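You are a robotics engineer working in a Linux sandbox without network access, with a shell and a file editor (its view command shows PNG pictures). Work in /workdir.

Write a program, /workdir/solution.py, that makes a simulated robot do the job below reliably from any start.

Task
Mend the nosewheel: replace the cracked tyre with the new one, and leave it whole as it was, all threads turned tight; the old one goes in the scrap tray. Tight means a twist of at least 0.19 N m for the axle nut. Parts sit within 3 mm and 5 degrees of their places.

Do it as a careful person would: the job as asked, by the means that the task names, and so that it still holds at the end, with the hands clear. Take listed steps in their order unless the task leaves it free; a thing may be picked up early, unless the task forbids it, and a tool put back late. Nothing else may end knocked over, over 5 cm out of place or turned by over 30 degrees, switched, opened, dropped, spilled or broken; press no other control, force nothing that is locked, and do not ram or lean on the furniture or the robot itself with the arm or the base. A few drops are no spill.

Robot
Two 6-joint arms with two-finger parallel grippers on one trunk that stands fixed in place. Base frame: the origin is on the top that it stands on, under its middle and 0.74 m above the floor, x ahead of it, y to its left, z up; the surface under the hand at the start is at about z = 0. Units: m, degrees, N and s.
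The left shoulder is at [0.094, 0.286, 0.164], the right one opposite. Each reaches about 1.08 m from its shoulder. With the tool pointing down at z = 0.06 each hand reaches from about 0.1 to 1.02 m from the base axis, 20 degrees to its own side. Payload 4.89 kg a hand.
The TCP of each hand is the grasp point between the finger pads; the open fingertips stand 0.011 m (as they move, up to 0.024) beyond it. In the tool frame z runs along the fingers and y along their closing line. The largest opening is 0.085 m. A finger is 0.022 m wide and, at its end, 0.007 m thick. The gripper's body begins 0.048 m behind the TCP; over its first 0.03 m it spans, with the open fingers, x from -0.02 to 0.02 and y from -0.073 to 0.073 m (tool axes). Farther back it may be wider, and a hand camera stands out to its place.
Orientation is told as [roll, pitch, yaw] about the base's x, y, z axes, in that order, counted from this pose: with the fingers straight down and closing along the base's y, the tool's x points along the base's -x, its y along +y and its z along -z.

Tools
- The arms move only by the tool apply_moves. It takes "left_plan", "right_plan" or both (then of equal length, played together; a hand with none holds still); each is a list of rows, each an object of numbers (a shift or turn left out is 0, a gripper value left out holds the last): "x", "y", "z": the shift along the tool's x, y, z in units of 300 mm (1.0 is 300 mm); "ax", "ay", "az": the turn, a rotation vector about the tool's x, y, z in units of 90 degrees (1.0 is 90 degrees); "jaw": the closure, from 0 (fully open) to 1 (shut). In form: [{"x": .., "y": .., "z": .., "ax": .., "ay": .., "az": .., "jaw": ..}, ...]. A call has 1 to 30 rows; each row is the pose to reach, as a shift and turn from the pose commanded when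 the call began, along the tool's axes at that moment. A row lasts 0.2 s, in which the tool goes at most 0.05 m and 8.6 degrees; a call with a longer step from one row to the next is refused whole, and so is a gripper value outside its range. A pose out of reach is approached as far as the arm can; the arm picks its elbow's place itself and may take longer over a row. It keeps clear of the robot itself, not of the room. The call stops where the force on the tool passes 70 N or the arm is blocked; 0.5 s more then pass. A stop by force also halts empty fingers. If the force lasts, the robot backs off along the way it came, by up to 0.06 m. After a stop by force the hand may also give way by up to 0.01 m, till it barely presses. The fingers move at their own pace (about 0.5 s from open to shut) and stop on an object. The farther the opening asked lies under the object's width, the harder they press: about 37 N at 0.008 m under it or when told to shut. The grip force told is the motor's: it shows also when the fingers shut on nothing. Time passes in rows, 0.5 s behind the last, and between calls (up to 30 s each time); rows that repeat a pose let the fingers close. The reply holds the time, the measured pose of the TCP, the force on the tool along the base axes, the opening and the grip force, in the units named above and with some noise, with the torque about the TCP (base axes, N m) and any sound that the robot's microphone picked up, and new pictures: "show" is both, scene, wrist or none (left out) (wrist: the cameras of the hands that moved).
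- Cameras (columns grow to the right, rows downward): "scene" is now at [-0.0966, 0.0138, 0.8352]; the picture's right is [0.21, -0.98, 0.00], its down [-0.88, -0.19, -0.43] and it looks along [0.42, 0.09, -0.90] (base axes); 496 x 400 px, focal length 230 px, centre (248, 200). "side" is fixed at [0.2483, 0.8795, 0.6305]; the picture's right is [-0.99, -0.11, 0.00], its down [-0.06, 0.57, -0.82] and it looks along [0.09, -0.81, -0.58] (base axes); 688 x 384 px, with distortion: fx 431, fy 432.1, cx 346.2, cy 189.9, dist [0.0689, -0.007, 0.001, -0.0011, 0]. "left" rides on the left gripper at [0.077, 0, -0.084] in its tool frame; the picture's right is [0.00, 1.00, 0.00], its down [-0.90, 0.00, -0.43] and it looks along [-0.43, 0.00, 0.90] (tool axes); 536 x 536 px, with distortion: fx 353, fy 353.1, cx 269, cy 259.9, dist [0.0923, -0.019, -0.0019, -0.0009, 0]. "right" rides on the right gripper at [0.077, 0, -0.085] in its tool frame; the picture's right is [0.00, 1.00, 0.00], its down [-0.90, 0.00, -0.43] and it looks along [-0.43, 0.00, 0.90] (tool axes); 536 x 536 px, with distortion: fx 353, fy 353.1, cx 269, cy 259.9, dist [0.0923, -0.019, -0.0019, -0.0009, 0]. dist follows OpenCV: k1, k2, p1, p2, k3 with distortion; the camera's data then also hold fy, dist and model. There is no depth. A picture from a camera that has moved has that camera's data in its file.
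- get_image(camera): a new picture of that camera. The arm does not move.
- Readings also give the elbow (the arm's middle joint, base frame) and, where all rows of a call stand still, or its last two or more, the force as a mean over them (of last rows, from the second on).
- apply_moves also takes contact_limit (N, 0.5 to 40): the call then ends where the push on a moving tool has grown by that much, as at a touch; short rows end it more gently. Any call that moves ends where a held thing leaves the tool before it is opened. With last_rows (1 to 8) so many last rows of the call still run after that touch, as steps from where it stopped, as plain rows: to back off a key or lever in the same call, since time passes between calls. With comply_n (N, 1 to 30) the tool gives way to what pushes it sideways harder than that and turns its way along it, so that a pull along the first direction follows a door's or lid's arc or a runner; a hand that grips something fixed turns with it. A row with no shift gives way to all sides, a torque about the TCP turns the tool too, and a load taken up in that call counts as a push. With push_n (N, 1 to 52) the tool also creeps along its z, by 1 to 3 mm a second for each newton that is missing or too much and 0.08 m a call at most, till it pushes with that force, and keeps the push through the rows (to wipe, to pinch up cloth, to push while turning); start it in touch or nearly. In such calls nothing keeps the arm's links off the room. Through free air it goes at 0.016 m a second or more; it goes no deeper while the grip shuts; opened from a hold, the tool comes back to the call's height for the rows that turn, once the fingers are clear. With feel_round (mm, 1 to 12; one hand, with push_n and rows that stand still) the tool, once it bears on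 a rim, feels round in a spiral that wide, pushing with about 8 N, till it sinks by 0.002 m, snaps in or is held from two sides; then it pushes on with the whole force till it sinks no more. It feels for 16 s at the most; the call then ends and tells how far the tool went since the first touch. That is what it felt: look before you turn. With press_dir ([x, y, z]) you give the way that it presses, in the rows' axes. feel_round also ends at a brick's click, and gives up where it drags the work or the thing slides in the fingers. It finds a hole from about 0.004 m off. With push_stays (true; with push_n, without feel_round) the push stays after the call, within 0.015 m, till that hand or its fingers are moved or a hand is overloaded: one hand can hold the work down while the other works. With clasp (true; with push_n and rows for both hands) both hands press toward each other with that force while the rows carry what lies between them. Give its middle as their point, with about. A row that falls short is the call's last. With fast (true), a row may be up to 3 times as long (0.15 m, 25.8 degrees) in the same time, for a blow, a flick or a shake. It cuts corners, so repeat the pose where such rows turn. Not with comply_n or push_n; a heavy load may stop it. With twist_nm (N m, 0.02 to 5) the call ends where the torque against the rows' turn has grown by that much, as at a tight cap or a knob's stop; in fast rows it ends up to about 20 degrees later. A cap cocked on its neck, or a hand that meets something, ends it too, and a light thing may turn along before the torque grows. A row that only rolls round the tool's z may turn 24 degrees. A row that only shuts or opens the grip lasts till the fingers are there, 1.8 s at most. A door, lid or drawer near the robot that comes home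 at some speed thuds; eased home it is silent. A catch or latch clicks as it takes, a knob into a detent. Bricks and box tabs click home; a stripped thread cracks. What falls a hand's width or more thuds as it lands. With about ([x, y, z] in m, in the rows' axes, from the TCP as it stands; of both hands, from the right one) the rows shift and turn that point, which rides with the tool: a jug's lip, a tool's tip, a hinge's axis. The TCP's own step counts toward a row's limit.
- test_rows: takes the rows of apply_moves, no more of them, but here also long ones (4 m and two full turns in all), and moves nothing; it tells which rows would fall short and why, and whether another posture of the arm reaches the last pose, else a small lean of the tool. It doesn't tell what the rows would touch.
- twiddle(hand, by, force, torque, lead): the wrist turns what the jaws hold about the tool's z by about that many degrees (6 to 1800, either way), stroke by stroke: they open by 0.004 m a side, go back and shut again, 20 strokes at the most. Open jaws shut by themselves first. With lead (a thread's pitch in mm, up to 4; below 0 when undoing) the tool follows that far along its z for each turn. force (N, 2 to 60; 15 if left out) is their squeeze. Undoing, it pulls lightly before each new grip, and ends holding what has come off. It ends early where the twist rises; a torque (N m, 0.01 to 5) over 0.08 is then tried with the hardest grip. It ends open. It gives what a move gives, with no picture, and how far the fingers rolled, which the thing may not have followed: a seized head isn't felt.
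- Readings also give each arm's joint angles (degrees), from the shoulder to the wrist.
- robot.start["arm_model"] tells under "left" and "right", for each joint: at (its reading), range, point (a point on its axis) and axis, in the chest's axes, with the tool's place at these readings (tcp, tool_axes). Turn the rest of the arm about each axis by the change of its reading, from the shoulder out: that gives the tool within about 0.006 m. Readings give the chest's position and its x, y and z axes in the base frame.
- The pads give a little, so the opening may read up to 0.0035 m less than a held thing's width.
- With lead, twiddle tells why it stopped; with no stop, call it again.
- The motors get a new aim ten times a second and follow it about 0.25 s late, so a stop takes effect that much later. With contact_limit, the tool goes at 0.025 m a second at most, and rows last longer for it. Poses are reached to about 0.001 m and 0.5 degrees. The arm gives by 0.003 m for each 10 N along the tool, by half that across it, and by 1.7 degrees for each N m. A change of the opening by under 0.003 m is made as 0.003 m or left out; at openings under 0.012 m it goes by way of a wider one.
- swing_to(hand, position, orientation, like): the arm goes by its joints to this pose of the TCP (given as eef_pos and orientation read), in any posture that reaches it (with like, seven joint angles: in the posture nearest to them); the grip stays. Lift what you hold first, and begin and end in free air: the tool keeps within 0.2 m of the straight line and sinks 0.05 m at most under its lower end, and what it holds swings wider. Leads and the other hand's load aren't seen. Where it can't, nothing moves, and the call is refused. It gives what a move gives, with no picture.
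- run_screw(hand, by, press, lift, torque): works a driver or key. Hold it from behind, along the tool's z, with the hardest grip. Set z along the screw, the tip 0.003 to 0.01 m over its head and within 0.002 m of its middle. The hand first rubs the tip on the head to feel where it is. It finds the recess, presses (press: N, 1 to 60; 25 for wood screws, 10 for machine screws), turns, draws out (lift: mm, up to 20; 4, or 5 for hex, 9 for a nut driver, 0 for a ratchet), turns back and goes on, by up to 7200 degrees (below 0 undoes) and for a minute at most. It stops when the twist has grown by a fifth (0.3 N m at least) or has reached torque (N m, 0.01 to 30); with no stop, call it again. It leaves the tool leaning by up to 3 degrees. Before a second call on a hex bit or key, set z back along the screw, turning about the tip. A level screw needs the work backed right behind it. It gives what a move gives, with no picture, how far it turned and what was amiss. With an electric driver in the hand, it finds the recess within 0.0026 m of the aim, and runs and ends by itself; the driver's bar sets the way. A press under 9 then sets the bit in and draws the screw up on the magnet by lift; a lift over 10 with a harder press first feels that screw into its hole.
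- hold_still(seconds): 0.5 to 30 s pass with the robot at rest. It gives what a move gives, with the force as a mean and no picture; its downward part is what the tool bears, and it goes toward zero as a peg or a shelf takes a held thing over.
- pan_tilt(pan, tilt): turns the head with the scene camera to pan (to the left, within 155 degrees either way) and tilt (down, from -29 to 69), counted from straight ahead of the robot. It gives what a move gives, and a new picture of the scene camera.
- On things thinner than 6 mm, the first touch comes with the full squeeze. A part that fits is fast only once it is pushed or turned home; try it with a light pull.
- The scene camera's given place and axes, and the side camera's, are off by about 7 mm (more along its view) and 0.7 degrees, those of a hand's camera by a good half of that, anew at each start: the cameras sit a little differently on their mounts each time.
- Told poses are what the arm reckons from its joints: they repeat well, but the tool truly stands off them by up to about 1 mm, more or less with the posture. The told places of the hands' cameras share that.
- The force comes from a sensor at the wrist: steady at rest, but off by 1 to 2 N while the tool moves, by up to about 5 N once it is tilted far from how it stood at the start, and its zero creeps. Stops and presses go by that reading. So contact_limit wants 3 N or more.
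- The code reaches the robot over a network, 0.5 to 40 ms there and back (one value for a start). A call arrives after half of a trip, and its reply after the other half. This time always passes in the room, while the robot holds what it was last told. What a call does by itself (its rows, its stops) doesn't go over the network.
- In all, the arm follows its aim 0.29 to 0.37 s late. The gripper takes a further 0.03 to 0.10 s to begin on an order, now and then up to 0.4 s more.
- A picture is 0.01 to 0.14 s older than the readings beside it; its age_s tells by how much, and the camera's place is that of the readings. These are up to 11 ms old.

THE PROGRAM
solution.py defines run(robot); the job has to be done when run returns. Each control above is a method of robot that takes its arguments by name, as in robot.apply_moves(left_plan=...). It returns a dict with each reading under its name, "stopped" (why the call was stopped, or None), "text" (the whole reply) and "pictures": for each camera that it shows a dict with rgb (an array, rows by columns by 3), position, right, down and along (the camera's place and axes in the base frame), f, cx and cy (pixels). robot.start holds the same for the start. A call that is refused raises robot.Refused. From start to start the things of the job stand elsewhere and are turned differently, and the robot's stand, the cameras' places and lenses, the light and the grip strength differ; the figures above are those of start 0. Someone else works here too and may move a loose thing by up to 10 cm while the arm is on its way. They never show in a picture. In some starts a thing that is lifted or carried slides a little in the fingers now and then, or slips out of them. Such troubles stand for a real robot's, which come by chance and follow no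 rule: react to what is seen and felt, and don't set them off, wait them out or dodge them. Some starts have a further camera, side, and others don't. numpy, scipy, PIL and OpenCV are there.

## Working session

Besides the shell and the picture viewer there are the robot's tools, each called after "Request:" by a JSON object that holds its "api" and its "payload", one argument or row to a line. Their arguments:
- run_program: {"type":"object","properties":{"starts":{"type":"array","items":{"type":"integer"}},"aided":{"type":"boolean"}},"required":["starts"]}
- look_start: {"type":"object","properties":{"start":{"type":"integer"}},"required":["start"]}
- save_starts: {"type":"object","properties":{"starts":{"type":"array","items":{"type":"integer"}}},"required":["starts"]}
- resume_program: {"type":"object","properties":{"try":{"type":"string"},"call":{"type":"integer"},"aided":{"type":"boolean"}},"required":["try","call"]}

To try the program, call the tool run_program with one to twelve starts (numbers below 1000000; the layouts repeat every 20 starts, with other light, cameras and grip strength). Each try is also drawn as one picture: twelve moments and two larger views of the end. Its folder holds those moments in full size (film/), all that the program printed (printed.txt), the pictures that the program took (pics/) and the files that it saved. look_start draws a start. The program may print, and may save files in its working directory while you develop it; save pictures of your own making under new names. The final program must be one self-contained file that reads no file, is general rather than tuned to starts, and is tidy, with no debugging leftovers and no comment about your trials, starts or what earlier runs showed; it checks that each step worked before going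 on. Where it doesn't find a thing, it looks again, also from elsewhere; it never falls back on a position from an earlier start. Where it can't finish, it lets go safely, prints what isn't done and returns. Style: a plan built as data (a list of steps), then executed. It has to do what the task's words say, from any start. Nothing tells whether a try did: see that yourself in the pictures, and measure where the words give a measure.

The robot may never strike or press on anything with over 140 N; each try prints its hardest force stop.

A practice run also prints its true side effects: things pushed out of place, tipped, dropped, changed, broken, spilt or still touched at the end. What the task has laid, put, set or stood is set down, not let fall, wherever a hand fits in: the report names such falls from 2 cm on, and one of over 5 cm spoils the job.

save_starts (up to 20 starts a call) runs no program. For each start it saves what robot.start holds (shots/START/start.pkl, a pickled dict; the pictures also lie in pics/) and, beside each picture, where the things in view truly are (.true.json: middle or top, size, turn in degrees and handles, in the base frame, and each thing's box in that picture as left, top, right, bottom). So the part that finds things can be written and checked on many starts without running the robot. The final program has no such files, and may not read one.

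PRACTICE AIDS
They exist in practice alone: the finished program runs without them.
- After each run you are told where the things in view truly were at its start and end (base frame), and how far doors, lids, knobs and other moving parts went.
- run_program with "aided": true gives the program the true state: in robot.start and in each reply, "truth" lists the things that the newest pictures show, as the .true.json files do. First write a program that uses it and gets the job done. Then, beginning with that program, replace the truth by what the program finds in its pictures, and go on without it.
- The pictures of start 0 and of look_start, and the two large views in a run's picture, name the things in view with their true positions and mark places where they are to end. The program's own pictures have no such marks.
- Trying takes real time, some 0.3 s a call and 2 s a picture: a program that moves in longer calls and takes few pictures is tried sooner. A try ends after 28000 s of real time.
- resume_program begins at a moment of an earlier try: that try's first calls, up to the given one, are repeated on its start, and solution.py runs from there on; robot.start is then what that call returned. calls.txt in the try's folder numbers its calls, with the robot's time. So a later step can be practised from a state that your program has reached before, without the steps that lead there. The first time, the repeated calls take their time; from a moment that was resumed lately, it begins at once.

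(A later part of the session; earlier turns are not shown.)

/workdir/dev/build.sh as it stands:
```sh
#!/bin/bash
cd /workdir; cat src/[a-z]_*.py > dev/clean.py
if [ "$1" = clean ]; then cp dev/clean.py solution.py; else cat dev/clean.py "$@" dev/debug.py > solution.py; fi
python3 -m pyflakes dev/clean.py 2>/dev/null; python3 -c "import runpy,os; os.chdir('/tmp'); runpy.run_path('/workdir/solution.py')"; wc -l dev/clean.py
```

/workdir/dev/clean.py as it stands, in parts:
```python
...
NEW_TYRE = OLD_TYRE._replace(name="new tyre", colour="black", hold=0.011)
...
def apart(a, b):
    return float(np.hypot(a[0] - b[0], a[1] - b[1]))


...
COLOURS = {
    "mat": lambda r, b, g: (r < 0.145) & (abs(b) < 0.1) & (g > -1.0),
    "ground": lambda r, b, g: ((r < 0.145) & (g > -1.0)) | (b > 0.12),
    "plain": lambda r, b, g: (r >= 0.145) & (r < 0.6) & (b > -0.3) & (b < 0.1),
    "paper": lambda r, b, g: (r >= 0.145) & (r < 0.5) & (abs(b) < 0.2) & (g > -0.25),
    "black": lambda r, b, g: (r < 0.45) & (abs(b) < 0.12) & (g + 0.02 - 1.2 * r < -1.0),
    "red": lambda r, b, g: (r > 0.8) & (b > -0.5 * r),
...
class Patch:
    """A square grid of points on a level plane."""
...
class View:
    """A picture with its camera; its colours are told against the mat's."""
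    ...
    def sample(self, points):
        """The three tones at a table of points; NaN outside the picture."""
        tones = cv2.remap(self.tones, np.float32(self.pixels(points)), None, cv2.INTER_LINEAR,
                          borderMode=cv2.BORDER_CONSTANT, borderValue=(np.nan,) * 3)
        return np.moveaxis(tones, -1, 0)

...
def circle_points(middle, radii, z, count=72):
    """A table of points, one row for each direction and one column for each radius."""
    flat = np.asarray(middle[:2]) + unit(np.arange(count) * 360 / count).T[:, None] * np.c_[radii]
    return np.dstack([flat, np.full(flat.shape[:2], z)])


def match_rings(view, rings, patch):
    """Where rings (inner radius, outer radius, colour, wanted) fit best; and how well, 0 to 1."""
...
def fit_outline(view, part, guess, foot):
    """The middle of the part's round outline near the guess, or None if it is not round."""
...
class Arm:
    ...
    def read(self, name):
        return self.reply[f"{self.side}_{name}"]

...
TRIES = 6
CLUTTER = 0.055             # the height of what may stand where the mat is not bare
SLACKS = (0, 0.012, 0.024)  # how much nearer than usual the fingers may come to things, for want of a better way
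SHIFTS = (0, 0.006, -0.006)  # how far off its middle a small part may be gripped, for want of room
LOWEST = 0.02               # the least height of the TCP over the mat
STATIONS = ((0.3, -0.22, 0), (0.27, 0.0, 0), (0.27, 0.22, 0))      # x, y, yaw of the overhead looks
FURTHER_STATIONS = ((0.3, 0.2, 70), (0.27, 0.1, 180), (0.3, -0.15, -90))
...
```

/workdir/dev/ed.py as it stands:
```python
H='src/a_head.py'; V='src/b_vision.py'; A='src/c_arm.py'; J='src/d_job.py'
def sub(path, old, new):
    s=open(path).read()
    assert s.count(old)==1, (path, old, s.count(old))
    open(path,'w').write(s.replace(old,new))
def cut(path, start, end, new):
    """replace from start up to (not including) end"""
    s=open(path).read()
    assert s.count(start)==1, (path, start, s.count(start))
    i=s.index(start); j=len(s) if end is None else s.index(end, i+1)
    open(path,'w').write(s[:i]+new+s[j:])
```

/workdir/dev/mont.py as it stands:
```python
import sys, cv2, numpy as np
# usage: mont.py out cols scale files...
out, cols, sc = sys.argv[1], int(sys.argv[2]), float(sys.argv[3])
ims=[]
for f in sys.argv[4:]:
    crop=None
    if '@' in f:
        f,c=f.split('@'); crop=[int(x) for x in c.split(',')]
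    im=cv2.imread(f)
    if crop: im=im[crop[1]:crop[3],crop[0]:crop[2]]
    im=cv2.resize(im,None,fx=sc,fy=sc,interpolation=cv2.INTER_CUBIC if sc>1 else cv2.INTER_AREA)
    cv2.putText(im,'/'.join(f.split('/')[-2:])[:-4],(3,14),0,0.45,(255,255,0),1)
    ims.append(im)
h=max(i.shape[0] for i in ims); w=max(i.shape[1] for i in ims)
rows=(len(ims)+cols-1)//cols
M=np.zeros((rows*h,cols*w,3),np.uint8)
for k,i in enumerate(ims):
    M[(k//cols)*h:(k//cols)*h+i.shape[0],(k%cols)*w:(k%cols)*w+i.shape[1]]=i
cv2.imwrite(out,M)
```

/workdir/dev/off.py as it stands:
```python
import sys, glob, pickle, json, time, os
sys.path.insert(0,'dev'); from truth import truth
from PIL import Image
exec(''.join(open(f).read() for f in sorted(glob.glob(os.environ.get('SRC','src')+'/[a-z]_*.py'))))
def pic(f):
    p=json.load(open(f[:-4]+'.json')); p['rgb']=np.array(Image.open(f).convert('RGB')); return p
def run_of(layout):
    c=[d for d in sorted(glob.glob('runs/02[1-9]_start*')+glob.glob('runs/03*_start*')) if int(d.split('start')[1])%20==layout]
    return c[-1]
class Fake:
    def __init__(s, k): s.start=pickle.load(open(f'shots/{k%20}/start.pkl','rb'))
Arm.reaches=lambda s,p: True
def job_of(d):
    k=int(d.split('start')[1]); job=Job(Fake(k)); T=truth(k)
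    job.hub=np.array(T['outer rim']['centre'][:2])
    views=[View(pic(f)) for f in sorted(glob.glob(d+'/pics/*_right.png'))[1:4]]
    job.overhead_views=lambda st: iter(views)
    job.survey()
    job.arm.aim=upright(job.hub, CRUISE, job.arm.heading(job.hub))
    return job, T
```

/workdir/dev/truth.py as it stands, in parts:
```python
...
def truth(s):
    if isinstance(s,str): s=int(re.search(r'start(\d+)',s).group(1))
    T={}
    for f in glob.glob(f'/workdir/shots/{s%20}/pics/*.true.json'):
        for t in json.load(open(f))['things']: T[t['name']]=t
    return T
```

View /tmp/m.png

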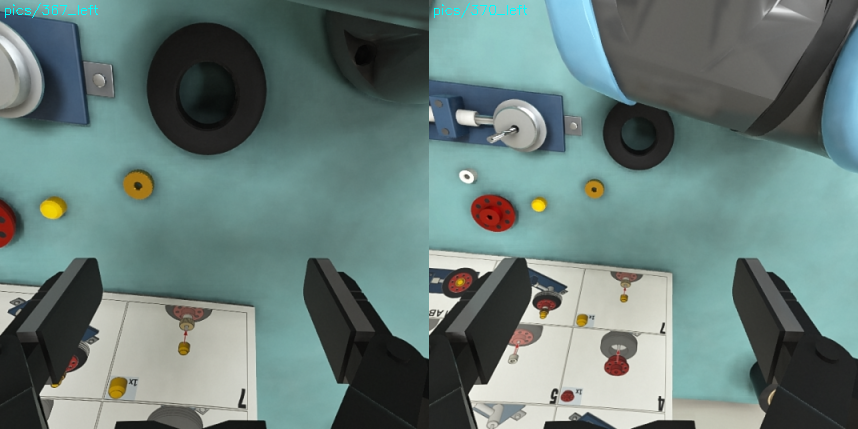

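```bash
cd /workdir && cat > /tmp/t3.py <<'EOF'
exec(open('dev/off.py').read())
old=COLOURS['black']
var={'old':old,'r>.08':lambda r,b,g: old(r,b,g)&(r>0.08),'r>.12':lambda r,b,g: old(r,b,g)&(r>0.12)}
part=NEW_TYRE
rings=[(i*part.radius,o*part.radius,part.colour,w) for i,o,w in ((0.0, 0.22, False), (0.64, 0.89, True), (1.24, 1.42, False))]
R=[]
for d in sorted(glob.glob('runs/02[1-9]_start*')+glob.glob('runs/033_start*')):
    p=np.array(truth(d)['tyre']['centre'][:2])
    for f in sorted(glob.glob(d+'/pics/*_right.png'))[1:24]+sorted(glob.glob(d+'/pics/*_left.png'))[1:4]:
        try: v=View(pic(f))
        except Trouble: continue
        if not np.isfinite(v.sample(circle_points(p,[0.065],0.014))).all(): continue
        sc=[];fo=[]
        for c in var.values():
            COLOURS['black']=c; q,s=match_rings(v,rings,Patch(p,0.08,0.014,0.002)); sc.append(s if apart(p,q)<0.015 else 0)
            fo.append(fit_outline(v,part,q,0.0) if apart(v.position,p)<0.04 and v.position[2]<0.3 else 'far')
        if max(sc)>0.4: R.append((f,sc,fo,p))
S=np.array([r[1] for r in R]); print(len(R),'found',(S>0.55).mean(0),'p5',np.percentile(S,5,axis=0),'median',np.median(S,axis=0))
print('lost',[(r[0][5:],np.round(r[1],2)) for r in R if r[1][0]>0.55 and min(r[1])<0.55][:6])
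N=[r for r in R if not isinstance(r[2][0],str)]
print(len(N),'near: p0',np.min([r[1] for r in N],axis=0))
for k,n in enumerate(var):
    e=[apart(r[2][k],r[3])*1e3 for r in N if r[2][k] is not None]; print(n,len(e),np.round(np.percentile(e,[50,90]),2))
dd=[apart(r[2][0],r[2][1])*1e3 for r in N if r[2][0] is not None and r[2][1] is not None]; print('shift',np.percentile(dd,[50,90,100]))
EOF
python3 /tmp/t3.py
```

```text
443 found [0.98419865 0.98871332 0.98871332] p5 [0.88791426 0.93374742 0.93949805] median [0.99838585 0.99940228 0.99915993]
lost []
44 near: p0 [0.8862713  0.99666756 0.99707121]
old 44 [3.33 6.13]
r>.08 44 [3.36 6.14]
r>.12 44 [3.49 6.1 ]
shift [0.05547262 0.15054901 0.37330911]
```

```bash
cd /workdir && python3 - <<'EOF'
exec(open('dev/ed.py').read())
sub(V,'"black": lambda r, b, g: (r < 0.45) &','"black": lambda r, b, g: (r > 0.08) & (r < 0.45) &')
cut(J,'CLUTTER = 0.055','STATIONS = ((0.3, -0.22','''CLUTTER = 0.055                 # the height of what may stand where the mat is not bare
SLACKS = (0, 0.012, 0.024)      # how much nearer than usual the fingers may come to things, for want of a better way
SHIFTS = (0, 0.006, -0.006)     # how far off its middle a part may be gripped, for want of room
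LOWEST = 0.02                   # the least height of the TCP over the mat
''')
EOF
dev/build.sh dev/x_drop.py; awk 'length>120' dev/clean.py
```

```text
1194 dev/clean.py
```

Request:
{"api": "run_program", "payload": {
  "starts": [305,312,314,316,317,318,303,309,313,304,310,319],
  "aided": true
}}

```text
start 305: the program ran to its end; ended at 759 s after 503 calls; force stops 0; side effects: none; picture: runs/034_start305/film.png
truly, at the start (base frame, m): tyre middle [0.112, 0.262, 0.014], turned 124.0 degrees; outer rim middle [0.24, 0.23, 0.07], turned -90.0 degrees; axle spacer middle [0.24, 0.23, 0.089], turned -90.0 degrees; axle nut middle [0.24, 0.23, 0.099], turned -90.0 degrees; axle cap middle [0.24, 0.23, 0.113], turned -90.0 degrees; cracked tyre middle [0.24, 0.23, 0.057], turned -90.0 degrees; scrap tray top [0.27, -0.12, 0.004], turned -90.0 degrees; leaflet middle [0.511, 0.25, 0.133], turned -93.0 degrees; duct tape middle [0.69, 0.68, 0.024], turned -78.0 degrees
truly, at the end (base frame, m): tyre middle [0.24, 0.23, 0.057], turned 127.0 degrees; outer rim middle [0.24, 0.23, 0.07], turned -23.0 degrees; axle spacer middle [0.24, 0.23, 0.089], turned -160.0 degrees; axle nut middle [0.24, 0.23, 0.099], turned -78.0 degrees; axle cap middle [0.24, 0.23, 0.113], turned -75.0 degrees; cracked tyre middle [0.27, -0.121, 0.018], turned -90.0 degrees; scrap tray top [0.271, -0.12, 0.004], turned -90.0 degrees; scrap tray middle [0.271, -0.12, 0.015], turned -90.0 degrees
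While trying to pull the cap off: DROP.
While trying to lift the outer rim off: DROP.
While trying to put the cracked tyre into the tray: DROP.
While trying to fit the spacer: DROP.
While trying to screw the nut on tight: DROP.
The nosewheel is mended.

start 312: the program ran to its end; ended at 745 s after 538 calls; force stops 0; side effects: none; picture: runs/034_start312/film.png
truly, at the start (base frame, m): tyre middle [0.141, 0.267, 0.014], turned 50.0 degrees; outer rim middle [0.14, 0.13, 0.07], turned -90.0 degrees; axle nut middle [0.14, 0.13, 0.099], turned -90.0 degrees; axle cap middle [0.14, 0.13, 0.113], turned -90.0 degrees; cracked tyre middle [0.14, 0.13, 0.057], turned -90.0 degrees; scrap tray top [0.17, -0.22, 0.004], turned -90.0 degrees; leaflet middle [0.451, 0.125, 0.133], turned -93.0 degrees; duct tape middle [0.59, 0.58, 0.024], turned -78.0 degrees
truly, at the end (base frame, m): inner rim middle [0.14, 0.13, 0.049], turned -94.0 degrees; tyre middle [0.143, 0.117, 0.064], turned 58.0 degrees; outer rim middle [0.226, 0.015, 0.014], turned -15.0 degrees; axle spacer middle [0.28, 0.131, 0.005], turned 166.0 degrees; axle nut middle [0.26, 0.07, 0.005], turned -26.0 degrees; axle cap middle [0.258, 0.17, 0.008], turned -114.0 degrees; cracked tyre middle [0.175, -0.215, 0.018], turned -28.0 degrees; scrap tray top [0.173, -0.222, 0.004], turned -90.0 degrees
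While trying to pull the cap off: DROP.
While trying to lift the outer rim off: DROP.
While trying to fit the new tyre: DROP.
While trying to fit the new tyre: the new tyre does not go down the axle.
While trying to fit the new tyre: the new tyre is not in the hand.
While trying to fit the new tyre: the fingers met something above the new tyre.
While trying to fit the new tyre: the new tyre is not in the hand.
While trying to fit the new tyre: the new tyre is not in the hand.
Not done: fit the new tyre; fit the outer rim; fit the spacer; screw the nut on tight; press the cap on

start 314: the program ran to its end; ended at 795 s after 566 calls; force stops 0; side effects: none; picture: runs/034_start314/film.png
truly, at the start (base frame, m): tyre middle [0.179, 0.266, 0.014], turned -2.0 degrees; outer rim middle [0.14, 0.13, 0.07], turned -90.0 degrees; axle spacer middle [0.14, 0.13, 0.089], turned -90.0 degrees; axle nut middle [0.14, 0.13, 0.099], turned -90.0 degrees; axle cap middle [0.14, 0.13, 0.113], turned -90.0 degrees; cracked tyre middle [0.14, 0.13, 0.057], turned -90.0 degrees; scrap tray top [0.17, -0.22, 0.004], turned -90.0 degrees; leaflet middle [0.46, 0.075, 0.133], turned -83.0 degrees; duct tape middle [0.59, 0.58, 0.024], turned -78.0 degrees
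truly, at the end (base frame, m): tyre middle [0.14, 0.13, 0.057], turned 81.0 degrees; outer rim middle [0.14, 0.13, 0.07], turned -58.0 degrees; axle spacer middle [0.14, 0.13, 0.089], turned 98.0 degrees; axle nut middle [0.14, 0.13, 0.099], turned -48.0 degrees; axle cap middle [0.14, 0.13, 0.113], turned -91.0 degrees; cracked tyre middle [0.173, -0.219, 0.018], turned -12.0 degrees; scrap tray top [0.174, -0.221, 0.004], turned -90.0 degrees; scrap tray middle [0.174, -0.221, 0.015], turned -90.0 degrees
While trying to unscrew the nut: DROP.
While trying to lift the spacer off: DROP.
While trying to fit the new tyre: DROP.
While trying to fit the outer rim: DROP.
While trying to press the cap on: DROP.
The nosewheel is mended.

start 316: the program ran to its end; ended at 882 s after 569 calls; force stops 0; side effects: none; picture: runs/034_start316/film.png
truly, at the start (base frame, m): tyre middle [0.243, 0.104, 0.014], turned -54.0 degrees; outer rim middle [0.14, 0.23, 0.07], turned -90.0 degrees; axle nut middle [0.14, 0.23, 0.099], turned -90.0 degrees; axle cap middle [0.14, 0.23, 0.113], turned -90.0 degrees; cracked tyre middle [0.14, 0.23, 0.057], turned -90.0 degrees; scrap tray top [0.17, -0.12, 0.004], turned -90.0 degrees; leaflet middle [0.453, 0.142, 0.133], turned -85.0 degrees
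truly, at the end (base frame, m): tyre middle [0.14, 0.23, 0.057], turned -55.0 degrees; outer rim middle [0.14, 0.23, 0.07], turned -95.0 degrees; axle nut middle [0.14, 0.23, 0.099], turned -15.0 degrees; axle cap middle [0.14, 0.23, 0.113], turned -136.0 degrees; cracked tyre middle [0.171, -0.117, 0.018], turned -132.0 degrees; scrap tray top [0.171, -0.116, 0.004], turned -90.0 degrees
While trying to pull the cap off: DROP.
While trying to put the cracked tyre into the tray: the cracked tyre is not in the hand.
While trying to fit the new tyre: DROP.
While trying to fit the outer rim: stopped in row 3 (right hand): the held thing left the tool; the commanded pose is now the measured one.
While trying to fit the outer rim: DROP.
While trying to fit the spacer: DROP.
While trying to screw the nut on tight: DROP.
The nosewheel is mended.

start 317: the program ran to its end; ended at 838 s after 575 calls; force stops 0; side effects: none; picture: runs/034_start317/film.png
truly, at the start (base frame, m): tyre middle [0.214, 0.463, 0.014], turned -74.0 degrees; outer rim middle [0.24, 0.23, 0.07], turned -90.0 degrees; axle nut middle [0.24, 0.23, 0.099], turned -90.0 degrees; axle cap middle [0.24, 0.23, 0.113], turned -90.0 degrees; cracked tyre middle [0.24, 0.23, 0.057], turned -90.0 degrees; scrap tray top [0.27, -0.12, 0.004], turned -90.0 degrees; leaflet middle [0.505, 0.193, 0.133], turned -106.0 degrees; scrap tray middle [0.27, -0.12, 0.015], turned -90.0 degrees; duct tape middle [0.69, 0.68, 0.024], turned -78.0 degrees
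truly, at the end (base frame, m): tyre middle [0.241, 0.23, 0.057], turned -73.0 degrees; outer rim middle [0.24, 0.23, 0.07], turned -175.0 degrees; axle nut middle [0.24, 0.23, 0.099], turned -69.0 degrees; axle cap middle [0.24, 0.23, 0.113], turned 173.0 degrees; cracked tyre middle [0.27, -0.122, 0.018], turned -89.0 degrees; scrap tray top [0.27, -0.12, 0.004], turned -90.0 degrees; scrap tray middle [0.27, -0.12, 0.015], turned -90.0 degrees
While trying to unscrew the nut: DROP.
While trying to lift the outer rim off: DROP.
While trying to put the cracked tyre into the tray: DROP.
While trying to fit the new tyre: the new tyre is not in the hand.
While trying to fit the spacer: DROP.
While trying to press the cap on: DROP.
The nosewheel is mended.

start 318: the program ran to its end; ended at 1130 s after 743 calls; force stops 0; side effects: none; picture: runs/034_start318/film.png
truly, at the start (base frame, m): tyre middle [0.226, 0.245, 0.014], turned 68.0 degrees; outer rim middle [0.19, 0.08, 0.07], turned -90.0 degrees; axle nut middle [0.19, 0.08, 0.099], turned -90.0 degrees; axle cap middle [0.19, 0.08, 0.113], turned -90.0 degrees; cracked tyre middle [0.19, 0.08, 0.057], turned -90.0 degrees; scrap tray top [0.22, -0.27, 0.004], turned -90.0 degrees; leaflet middle [0.468, 0.099, 0.133], turned -110.0 degrees; stubby screwdriver middle [0.64, -0.56, 0.017], turned -110.0 degrees
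truly, at the end (base frame, m): tyre middle [0.226, 0.245, 0.014], turned 68.0 degrees; outer rim middle [0.19, 0.08, 0.071], turned -90.0 degrees; axle nut middle [0.231, 0.078, 0.014], turned -87.0 degrees; axle cap middle [0.331, -0.15, 0.008], turned 132.0 degrees; cracked tyre middle [0.19, 0.08, 0.057], turned -90.0 degrees; scrap tray top [0.22, -0.27, 0.004], turned -90.0 degrees; scrap tray middle [0.22, -0.27, 0.015], turned -90.0 degrees
While trying to unscrew the nut: DROP.
While trying to unscrew the nut: the nut cannot be taken from straight above.
While trying to unscrew the nut: the nut cannot be taken from straight above.
While trying to unscrew the nut: the nut cannot be taken from straight above.
While trying to unscrew the nut: the nut cannot be taken from straight above.
While trying to unscrew the nut: the nut cannot be taken from straight above.
Not done: unscrew the nut; lift the spacer off; lift the outer rim off; put the cracked tyre into the tray; fit the new tyre; fit the outer rim; fit the spacer; screw the nut on tight; press the cap on

start 303: the program ran to its end; ended at 716 s after 470 calls; force stops 0; side effects: none; picture: runs/034_start303/film.png
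truly, at the start (base frame, m): tyre middle [0.367, 0.219, 0.014], turned -69.0 degrees; outer rim middle [0.24, 0.23, 0.07], turned -90.0 degrees; axle spacer middle [0.24, 0.23, 0.089], turned -90.0 degrees; axle nut middle [0.24, 0.23, 0.099], turned -90.0 degrees; axle cap middle [0.24, 0.23, 0.113], turned -90.0 degrees; cracked tyre middle [0.24, 0.23, 0.057], turned -90.0 degrees; scrap tray top [0.27, -0.12, 0.004], turned -90.0 degrees; leaflet middle [0.587, 0.084, 0.133], turned -92.0 degrees; duct tape middle [0.69, 0.68, 0.024], turned -78.0 degrees
truly, at the end (base frame, m): tyre middle [0.24, 0.23, 0.057], turned -75.0 degrees; outer rim middle [0.24, 0.23, 0.07], turned -88.0 degrees; axle spacer middle [0.24, 0.23, 0.089], turned -51.0 degrees; axle nut middle [0.24, 0.23, 0.099], turned -114.0 degrees; axle cap middle [0.24, 0.23, 0.113], turned -106.0 degrees; cracked tyre middle [0.269, -0.122, 0.018], turned -90.0 degrees; scrap tray top [0.27, -0.12, 0.004], turned -90.0 degrees; scrap tray middle [0.27, -0.12, 0.015], turned -90.0 degrees
While trying to pull the cap off: DROP.
While trying to unscrew the nut: DROP.
While trying to lift the spacer off: DROP.
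While trying to put the cracked tyre into the tray: DROP.
While trying to fit the outer rim: DROP.
The nosewheel is mended.

start 309: the program ran to its end; ended at 732 s after 493 calls; force stops 0; side effects: none; picture: runs/034_start309/film.png
truly, at the start (base frame, m): tyre middle [0.372, 0.411, 0.014], turned -157.0 degrees; outer rim middle [0.19, 0.23, 0.07], turned -90.0 degrees; axle nut middle [0.19, 0.23, 0.099], turned -90.0 degrees; axle cap middle [0.19, 0.23, 0.113], turned -90.0 degrees; cracked tyre middle [0.19, 0.23, 0.057], turned -90.0 degrees; scrap tray top [0.22, -0.12, 0.004], turned -90.0 degrees; leaflet middle [0.478, 0.018, 0.133], turned -92.0 degrees; scrap tray middle [0.22, -0.12, 0.015], turned -90.0 degrees; duct tape middle [0.64, 0.68, 0.024], turned -78.0 degrees
truly, at the end (base frame, m): tyre middle [0.19, 0.23, 0.057], turned -151.0 degrees; outer rim middle [0.19, 0.23, 0.07], turned -170.0 degrees; axle nut middle [0.19, 0.23, 0.099], turned -63.0 degrees; axle cap middle [0.19, 0.23, 0.113], turned -79.0 degrees; cracked tyre middle [0.222, -0.12, 0.018], turned -95.0 degrees; scrap tray top [0.224, -0.118, 0.004], turned -90.0 degrees
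While trying to pull the cap off: DROP.
While trying to unscrew the nut: DROP.
While trying to put the cracked tyre into the tray: DROP.
While trying to fit the outer rim: DROP.
While trying to fit the spacer: DROP.
The nosewheel is mended.

start 313: the program ran to its end; ended at 868 s after 840 calls; force stops 0; side effects: none; picture: runs/034_start313/film.png
truly, at the start (base frame, m): tyre middle [0.35, 0.258, 0.014], turned -32.0 degrees; outer rim middle [0.24, 0.18, 0.07], turned -90.0 degrees; axle nut middle [0.24, 0.18, 0.099], turned -90.0 degrees; axle cap middle [0.24, 0.18, 0.113], turned -90.0 degrees; cracked tyre middle [0.24, 0.18, 0.057], turned -90.0 degrees; scrap tray top [0.27, -0.17, 0.004], turned -90.0 degrees; leaflet middle [0.546, 0.124, 0.133], turned -89.0 degrees; scrap tray middle [0.27, -0.17, 0.015], turned -90.0 degrees; duct tape middle [0.69, 0.63, 0.024], turned -78.0 degrees
truly, at the end (base frame, m): tyre middle [0.35, 0.258, 0.014], turned -32.0 degrees; outer rim middle [0.24, 0.18, 0.07], turned -90.0 degrees; axle nut middle [0.24, 0.18, 0.099], turned -90.0 degrees; axle cap middle [0.221, 0.754, 0.008], turned 96.0 degrees; cracked tyre middle [0.24, 0.18, 0.057], turned -90.0 degrees; scrap tray top [0.27, -0.17, 0.004], turned -90.0 degrees; scrap tray middle [0.27, -0.17, 0.015], turned -90.0 degrees
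While trying to pull the cap off: DROP.
While trying to pull the cap off: the cap is not in sight.
While trying to pull the cap off: the cap is not in sight.
While trying to pull the cap off: the cap is not in sight.
While trying to pull the cap off: the cap is not in sight.
While trying to pull the cap off: the cap is not in sight.
Not done: pull the cap off; unscrew the nut; lift the spacer off; lift the outer rim off; put the cracked tyre into the tray; fit the new tyre; fit the outer rim; fit the spacer; screw the nut on tight; press the cap on

start 304: the program ran to its end; ended at 824 s after 547 calls; force stops 0; side effects: none; picture: runs/034_start304/film.png
truly, at the start (base frame, m): tyre middle [0.292, 0.189, 0.014], turned 9.0 degrees; outer rim middle [0.19, 0.13, 0.07], turned -90.0 degrees; axle nut middle [0.19, 0.13, 0.099], turned -90.0 degrees; axle cap middle [0.19, 0.13, 0.113], turned -90.0 degrees; cracked tyre middle [0.19, 0.13, 0.057], turned -90.0 degrees; scrap tray top [0.22, -0.22, 0.004], turned -90.0 degrees; leaflet middle [0.517, -0.069, 0.133], turned -81.0 degrees; duct tape middle [0.64, 0.58, 0.024], turned -78.0 degrees
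truly, at the end (base frame, m): tyre middle [0.19, 0.13, 0.057], turned 17.0 degrees; outer rim middle [0.19, 0.13, 0.07], turned -137.0 degrees; axle nut middle [0.19, 0.13, 0.099], turned -117.0 degrees; axle cap middle [0.19, 0.13, 0.113], turned -75.0 degrees; cracked tyre middle [0.219, -0.219, 0.018], turned -88.0 degrees; scrap tray top [0.22, -0.22, 0.004], turned -90.0 degrees; scrap tray middle [0.22, -0.22, 0.015], turned -90.0 degrees; leaflet middle [0.517, -0.069, 0.133], turned -81.0 degrees
While trying to lift the spacer off: DROP.
While trying to fit the new tyre: DROP.
While trying to fit the outer rim: DROP.
While trying to screw the nut on tight: DROP.
While trying to press the cap on: DROP.
The nosewheel is mended.

start 310: the program ran to its end; ended at 819 s after 541 calls; force stops 0; side effects: none; picture: runs/034_start310/film.png
truly, at the start (base frame, m): tyre middle [0.477, 0.29, 0.014], turned 143.0 degrees; outer rim middle [0.24, 0.18, 0.07], turned -90.0 degrees; axle nut middle [0.24, 0.18, 0.099], turned -90.0 degrees; axle cap middle [0.24, 0.18, 0.113], turned -90.0 degrees; cracked tyre middle [0.24, 0.18, 0.057], turned -90.0 degrees; scrap tray top [0.27, -0.17, 0.004], turned -90.0 degrees; leaflet middle [0.526, -0.025, 0.133], turned -75.0 degrees; scrap tray middle [0.27, -0.17, 0.015], turned -90.0 degrees; duct tape middle [0.69, 0.63, 0.024], turned -78.0 degrees
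truly, at the end (base frame, m): tyre middle [0.239, 0.18, 0.057], turned 111.0 degrees; outer rim middle [0.24, 0.18, 0.07], turned 47.0 degrees; axle nut middle [0.24, 0.18, 0.099], turned -12.0 degrees; axle cap middle [0.24, 0.18, 0.113], turned 77.0 degrees; cracked tyre middle [0.268, -0.169, 0.018], turned -95.0 degrees; scrap tray top [0.27, -0.17, 0.004], turned -90.0 degrees; scrap tray middle [0.27, -0.17, 0.015], turned -90.0 degrees
While trying to fit the new tyre: DROP.
While trying to fit the outer rim: DROP.
While trying to fit the spacer: DROP.
While trying to screw the nut on tight: DROP.
While trying to press the cap on: DROP.
While trying to press the cap on: stopped in row 1 (right hand): the held thing left the tool; the commanded pose is now the measured one.
The nosewheel is mended.

start 319: the program ran to its end; ended at 962 s after 638 calls; force stops 0; side effects: none; picture: runs/034_start319/film.png
truly, at the start (base frame, m): tyre middle [0.286, 0.35, 0.014], turned -27.0 degrees; outer rim middle [0.19, 0.23, 0.07], turned -90.0 degrees; axle nut middle [0.19, 0.23, 0.099], turned -90.0 degrees; axle cap middle [0.19, 0.23, 0.113], turned -90.0 degrees; cracked tyre middle [0.19, 0.23, 0.057], turned -90.0 degrees; scrap tray top [0.22, -0.12, 0.004], turned -90.0 degrees; leaflet middle [0.535, 0.075, 0.133], turned -99.0 degrees; scrap tray middle [0.22, -0.12, 0.015], turned -90.0 degrees; duct tape middle [0.64, 0.68, 0.024], turned -78.0 degrees
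truly, at the end (base frame, m): tyre middle [0.19, 0.229, 0.057], turned -25.0 degrees; outer rim middle [0.19, 0.23, 0.07], turned 81.0 degrees; axle nut middle [0.19, 0.23, 0.099], turned -51.0 degrees; axle cap middle [0.19, 0.23, 0.113], turned -89.0 degrees; cracked tyre middle [0.221, -0.127, 0.018], turned 96.0 degrees; scrap tray top [0.221, -0.123, 0.004], turned -90.0 degrees
While trying to lift the outer rim off: DROP.
While trying to put the cracked tyre into the tray: DROP.
While trying to fit the outer rim: the fingers did not close on the outer rim.
While trying to fit the spacer: DROP.
While trying to screw the nut on tight: DROP.
While trying to press the cap on: DROP.
The nosewheel is mended.
```

```bash
cd /workdir && grep -A62 "=== DROP new tyre" runs/034_start312/log.txt | grep -v " test \|^<examine\|^<locate\|way_to\|^>find_lie\|^>locate\|^>lift\|^>pick" | sed 's/ outer rim.*//; s/inner rim[^t]*t0//' | cut -c1-140; echo; grep -A40 "=== DROP nut" runs/034_start318/log.txt | grep "find_lie\|^!\|seize\|STOP\|g[1-9]\|>set_down" | cut -c1-130 | head -14
```

```text
=== DROP new tyre 2.8 [141. 165. 170.]
   #373 r t552.7 p[141.0 164.9 170.3] o[-0.1 -0.1 -21.1] F[0.3 0.2 -0.7] Mz0.03 w29.6 g0   
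!thread_on DROP
!fit DROP
>free_hand 
   #374 PIC 27  tyre[228 206 21]t169
   #375 r t553.9 p[141.0 164.9 170.2] o[-0.1 -0.1 -21.1] F[0.1 0.2 -0.8] Mz0.02 w13.6 g0   
>fit  new tyre
>fetch  new tyre
>foot_on_axle  new tyre
   #377 r t555.3 p[188.4 110.6 220.4] o[-0.2 -0.2 -22.4] F[0.0 0.4 -1.1] Mz0.03 w13.6 g0   
   #378 PIC 28  tyre[228 206 21]t169
>examine  new tyre [141.0 164.9]
   #380 r t556.7 p[190.1 146.1 169.9] o[-0.2 -0.2 -21.3] F[-0.1 0.2 -0.4] Mz0.02 w13.6 g0   
   #381 PIC 29  tyre[228 206 21]t169
   #383 r t558.4 p[277.5 183.4 170.1] o[-0.4 -0.2 -27.0] F[0.0 0.2 -0.8] Mz0.02 w13.6 g0   
   #384 PIC 30  tyre[228 206 21]t169
<find_lie ([229.5 206.4],0.0000,up,None)
>seize  new tyre 0.0000 ([277.3 183.2 170.0],[267.7 187.8 170.0],[258.1 192.4 170.0],[248.6 197.1 170.0])
   #386 r t559.9 p[229.7 206.1 170.1] o[-0.3 -0.2 -27.0] F[0.1 -0.2 -0.6] Mz0.03 w13.6 g0   
   #387 r t564.6 p[229.9 205.7 73.0] o[-0.3 -0.2 -27.0] F[0.4 0.0 -0.6] Mz0.04 w13.6 g0 conta=7  
   #388 r t567.0 p[230.0 205.7 34.4] o[-0.3 -0.2 -27.0] F[0.0 -0.1 -0.7] Mz0.05 w13.6 g0 conta=7  
   #389 r t568.1 p[230.1 205.8 34.5] o[-0.3 -0.1 -27.1] F[0.5 0.8 -0.2] Mz0.04 w29.6 g0   
   #390 r t569.5 p[230.0 205.9 58.7] o[-0.3 -0.2 -27.0] F[0.1 -0.4 -1.5] Mz0.0 w29.6 g0   
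   #391 r t570.8 p[229.9 206.2 169.5] o[-0.3 -0.2 -27.0] F[0.6 0.2 -1.3] Mz0.01 w29.6 g0   
   #392 PIC 31  tyre[229 204 156]t169
<lift True
>thread_on  new tyre
   #394 r t572.5 p[140.3 130.2 169.6] o[-0.1 -0.2 -22.3] F[0.2 0.8 -1.4] Mz0.02 w29.6 g0   
   #395 r t574.0 p[140.8 130.5 154.0] o[-0.2 -0.2 -22.3] F[0.4 -0.2 -1.0] Mz0.04 w29.6 g0 conta=5  
   #396 r t578.6 p[140.9 131.0 128.8] o[-0.2 -0.2 -22.3] F[0.0 0.0 -0.8] Mz0.04 w30.4 g0 conta=4 STOP  the force on the tool changed by as m
   #397 r t581.7 p[140.2 131.2 115.3] o[-0.1 -0.2 -22.3] F[-0.2 0.0 0.3] Mz0.04 w29.6 g0 conta=4 STOP  the force on the tool changed by as m
   #398 r t583.0 p[140.5 130.9 115.3] o[0.1 -0.1 -22.3] F[0.3 0.2 -0.2] Mz0.04 w29.6 g0 conta=4 STOP  the force on the tool changed by as mu
   #399 r t590.0 p[140.3 134.7 107.1] o[2.9 0.8 -22.3] F[0.2 0.3 1.0] Mz0.04 w29.6 g0 push_=6 feel_=4 STOP  it sank and bears again, or is h
   #400 r t591.3 p[140.7 135.4 106.9] o[2.9 0.9 -22.3] F[0.0 0.2 0.7] Mz0.04 w29.6 g0 conta=4 STOP  the force on the tool changed by as much
   #401 r t592.6 p[140.8 135.4 106.9] o[2.9 0.9 -22.3] F[0.5 0.6 1.0] Mz0.04 w29.6 g0 conta=4 STOP  the force on the tool changed by as much
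!thread_on the new tyre does not go down the axle
!fit the new tyre does not go down the axle
>free_hand 
   #402 PIC 32 inner rim[140 130 49]t3 tyre[144 123 72]t177
   #403 r t594.0 p[140.8 134.6 131.9] o[2.8 0.9 -22.3] F[0.8 0.7 -1.0] Mz0.02 w29.6 g0   
   #404 r t595.0 p[140.7 134.3 169.9] o[2.8 0.9 -22.3] F[0.6 -0.1 -1.0] Mz0.02 w29.6 g0   
>lay_aside 
   #406 r t596.8 p[255.4 254.8 170.0] o[-0.1 0.1 -42.2] F[0.0 -0.1 -0.8] Mz0.03 w29.6 g0   
>set_down  0.0000
   #407 r t601.5 p[255.4 255.0 74.0] o[0.0 0.1 -42.2] F[0.5 0.1 -0.5] Mz0.03 w29.6 g0 conta=6  
   #408 r t603.1 p[255.5 255.3 55.5] o[0.0 0.1 -42.2] F[0.1 0.1 -0.1] Mz0.03 w29.6 g0 conta=6  
   #409 r t607.8 p[254.9 255.4 25.3] o[0.0 0.1 -42.2] F[0.3 0.2 -0.1] Mz0.05 w29.6 g0 conta=3.5  
   #410 r t609.1 p[254.9 255.2 23.6] o[0.0 0.1 -42.2] F[0.1 0.3 0.9] Mz0.03 w29.6 g0 conta=3.5 STOP  the force on the tool changed by as muc
   #411 r t610.3 p[254.9 255.2 23.6] o[0.0 0.1 -42.2] F[0.2 0.0 1.2] Mz0.04 w29.6 g0 conta=3.5 STOP  the force on the tool changed by as muc
   #412 r t611.7 p[254.4 255.3 24.3] o[0.0 0.1 -42.2] F[-0.4 0.0 0.9] Mz0.03 w14.4 g0   
   #413 r t613.0 p[254.6 255.0 48.3] o[0.0 0.1 -42.2] F[-0.1 0.1 -1.2] Mz0.01 w14.4 g0   
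   #414 r t614.4 p[254.8 255.0 170.4] o[0.0 0.1 -42.2] F[-0.1 0.1 -1.1] Mz0.02 w14.4 g0   
>fit  new tyre
>fetch  new tyre

   #124 r t176.7 p[214.0 79.1 170.2] o[0.1 -0.3 165.3] F[-0.4 0.0 -0.4] Mz-0.02 w0.0 g37   
!lay_aside DROP
!remove DROP
>find_lie  nut [289.8 134.8] 0.0000
<find_lie ([290.0 135.0],0.0000,unclear,None)
>seize  nut 0.0000 ([218.1 161.3 170.0],[230.1 156.9 170.0],[242.1 152.5 170.0],[254.1 148.1 170.0])
   #148 r t203.3 p[290.7 135.5 25.8] o[-0.1 0.2 159.8] F[-0.1 0.3 -0.2] Mz-0.01 w18.5 g46   
```

```bash
cd /workdir && grep -o "PIC [0-9]* inner rim[^t]*t[0-9]*" runs/034_start312/log.txt | tr '\n' ';'; echo; grep -A140 "=== DROP new tyre" runs/034_start312/log.txt | tail -n +80 | grep "PIC\|<find_lie\|STOP\|^!seize\|^!lift\|w2[0-9]\|w3" | sed 's/ outer rim.*//' | cut -c1-110 | head -24; P=runs/034_start312/pics; ls $P | grep right.png | sed -n 31,36p | tr '\n' ' '; python3 dev/mont.py /tmp/m.png 4 0.6 $(ls $P/*_right.png | sed -n 31,34p)
```

```text
PIC 17 inner rim[140 130 49]t0;PIC 18 inner rim[140 130 49]t0;PIC 19 inner rim[140 130 49]t0;PIC 20 inner rim[140 130 49]t0;PIC 22 inner rim[140 130 49]t0;PIC 25 inner rim[140 130 49]t0;PIC 26 inner rim[140 130 49]t0;PIC 27 inner rim[140 130 49]t0;PIC 28 inner rim[140 130 49]t0;PIC 29 inner rim[140 130 49]t0;PIC 30 inner rim[140 130 49]t0;PIC 31 inner rim[140 130 49]t0;PIC 32 inner rim[140 130 49]t3;PIC 33 inner rim[140 130 49]t0;PIC 34 inner rim[140 130 49]t0;PIC 35 inner rim[140 130 49]t0;PIC 37 inner rim[140 130 49]t0;PIC 38 inner rim[140 130 49]t0;PIC 39 inner rim[140 130 49]t0;PIC 40 inner rim[140 130 49]t0;PIC 41 inner rim[140 130 49]t0;PIC 42 inner rim[140 130 49]t0;PIC 43 inner rim[140 130 49]t0;PIC 44 inner rim[140 130 49]t0;PIC 45 inner rim[140 130 49]t0;PIC 46 inner rim[140 130 49]t0;PIC 47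 inner rim[140 130 49]t0;PIC 49 inner rim[140 130 49]t0;PIC 50 inner rim[140 130 49]t0;PIC 51 inner rim[140 130 49]t0;PIC 52 inner rim[140 130 49]t0;PIC 53 inner rim[140 130 49]t0;PIC 54 inner rim[140 130 49]t0;PIC 55 inner rim[140 130 49]t0;PIC 56 inner rim[140 130 49]t0;PIC 57 inner rim[140 130 49]t0;PIC 58 inner rim[140 130 49]t0;PIC 60 inner rim[140 130 49]t0;PIC 61 inner rim[140 130 49]t0;PIC 62 inner rim[140 130 49]t0;PIC 63 inner rim[140 130 49]t0;PIC 64 inner rim[140 130 49]t0;PIC 65 inner rim[140 130 49]t0;PIC 66 inner rim[140 130 49]t0;
   #432 PIC 38 inner rim[140 130 49]t0 tyre[145 118 64]t156
   #435 PIC 39 inner rim[140 130 49]t0 tyre[145 118 64]t156
   #438 PIC 40 inner rim[140 130 49]t0 tyre[145 118 64]t156
   #441 PIC 41 inner rim[140 130 49]t0 tyre[145 118 64]t156
<find_lie ([152.4 116.5],0.0740,unclear,None)
   #446 r t650.3 p[157.1 109.9 109.0] o[-0.1 24.3 -54.2] F[1.2 0.3 -1.1] Mz0.12 w29.1 g0   
   #447 r t651.7 p[157.3 109.7 133.4] o[-0.1 24.3 -54.2] F[0.6 0.1 -1.2] Mz0.08 w29.1 g0   
   #448 r t652.6 p[157.4 109.8 169.5] o[0.0 24.3 -54.2] F[1.0 -0.1 -1.0] Mz0.08 w29.1 g0   
   #449 PIC 42 inner rim[140 130 49]t0 tyre[145 118 64]t156
!lift the new tyre is not in the hand
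   #450 PIC 43 inner rim[140 130 49]t0 tyre[145 118 64]t156
   #454 PIC 44 inner rim[140 130 49]t0 tyre[145 118 64]t156
   #457 r t661.0 p[140.5 131.1 112.8] o[0.2 0.2 -52.2] F[-0.3 -0.3 1.2] Mz0.04 w14.4 g0 conta=7 STOP  the forc
   #458 r t662.1 p[140.5 131.2 112.6] o[0.2 0.2 -52.2] F[-0.1 -0.3 0.4] Mz0.03 w14.4 g0 conta=7 STOP  the forc
!seize the fingers met something above the new tyre
   #464 PIC 45 inner rim[140 130 49]t0 tyre[143 117 64]t155
   #467 PIC 46 inner rim[140 130 49]t0 tyre[143 117 64]t155
   #470 PIC 47 inner rim[140 130 49]t0 tyre[143 117 64]t155
430_right.png 439_right.png 449_right.png 465_right.png 468_right.png 471_right.png 
```

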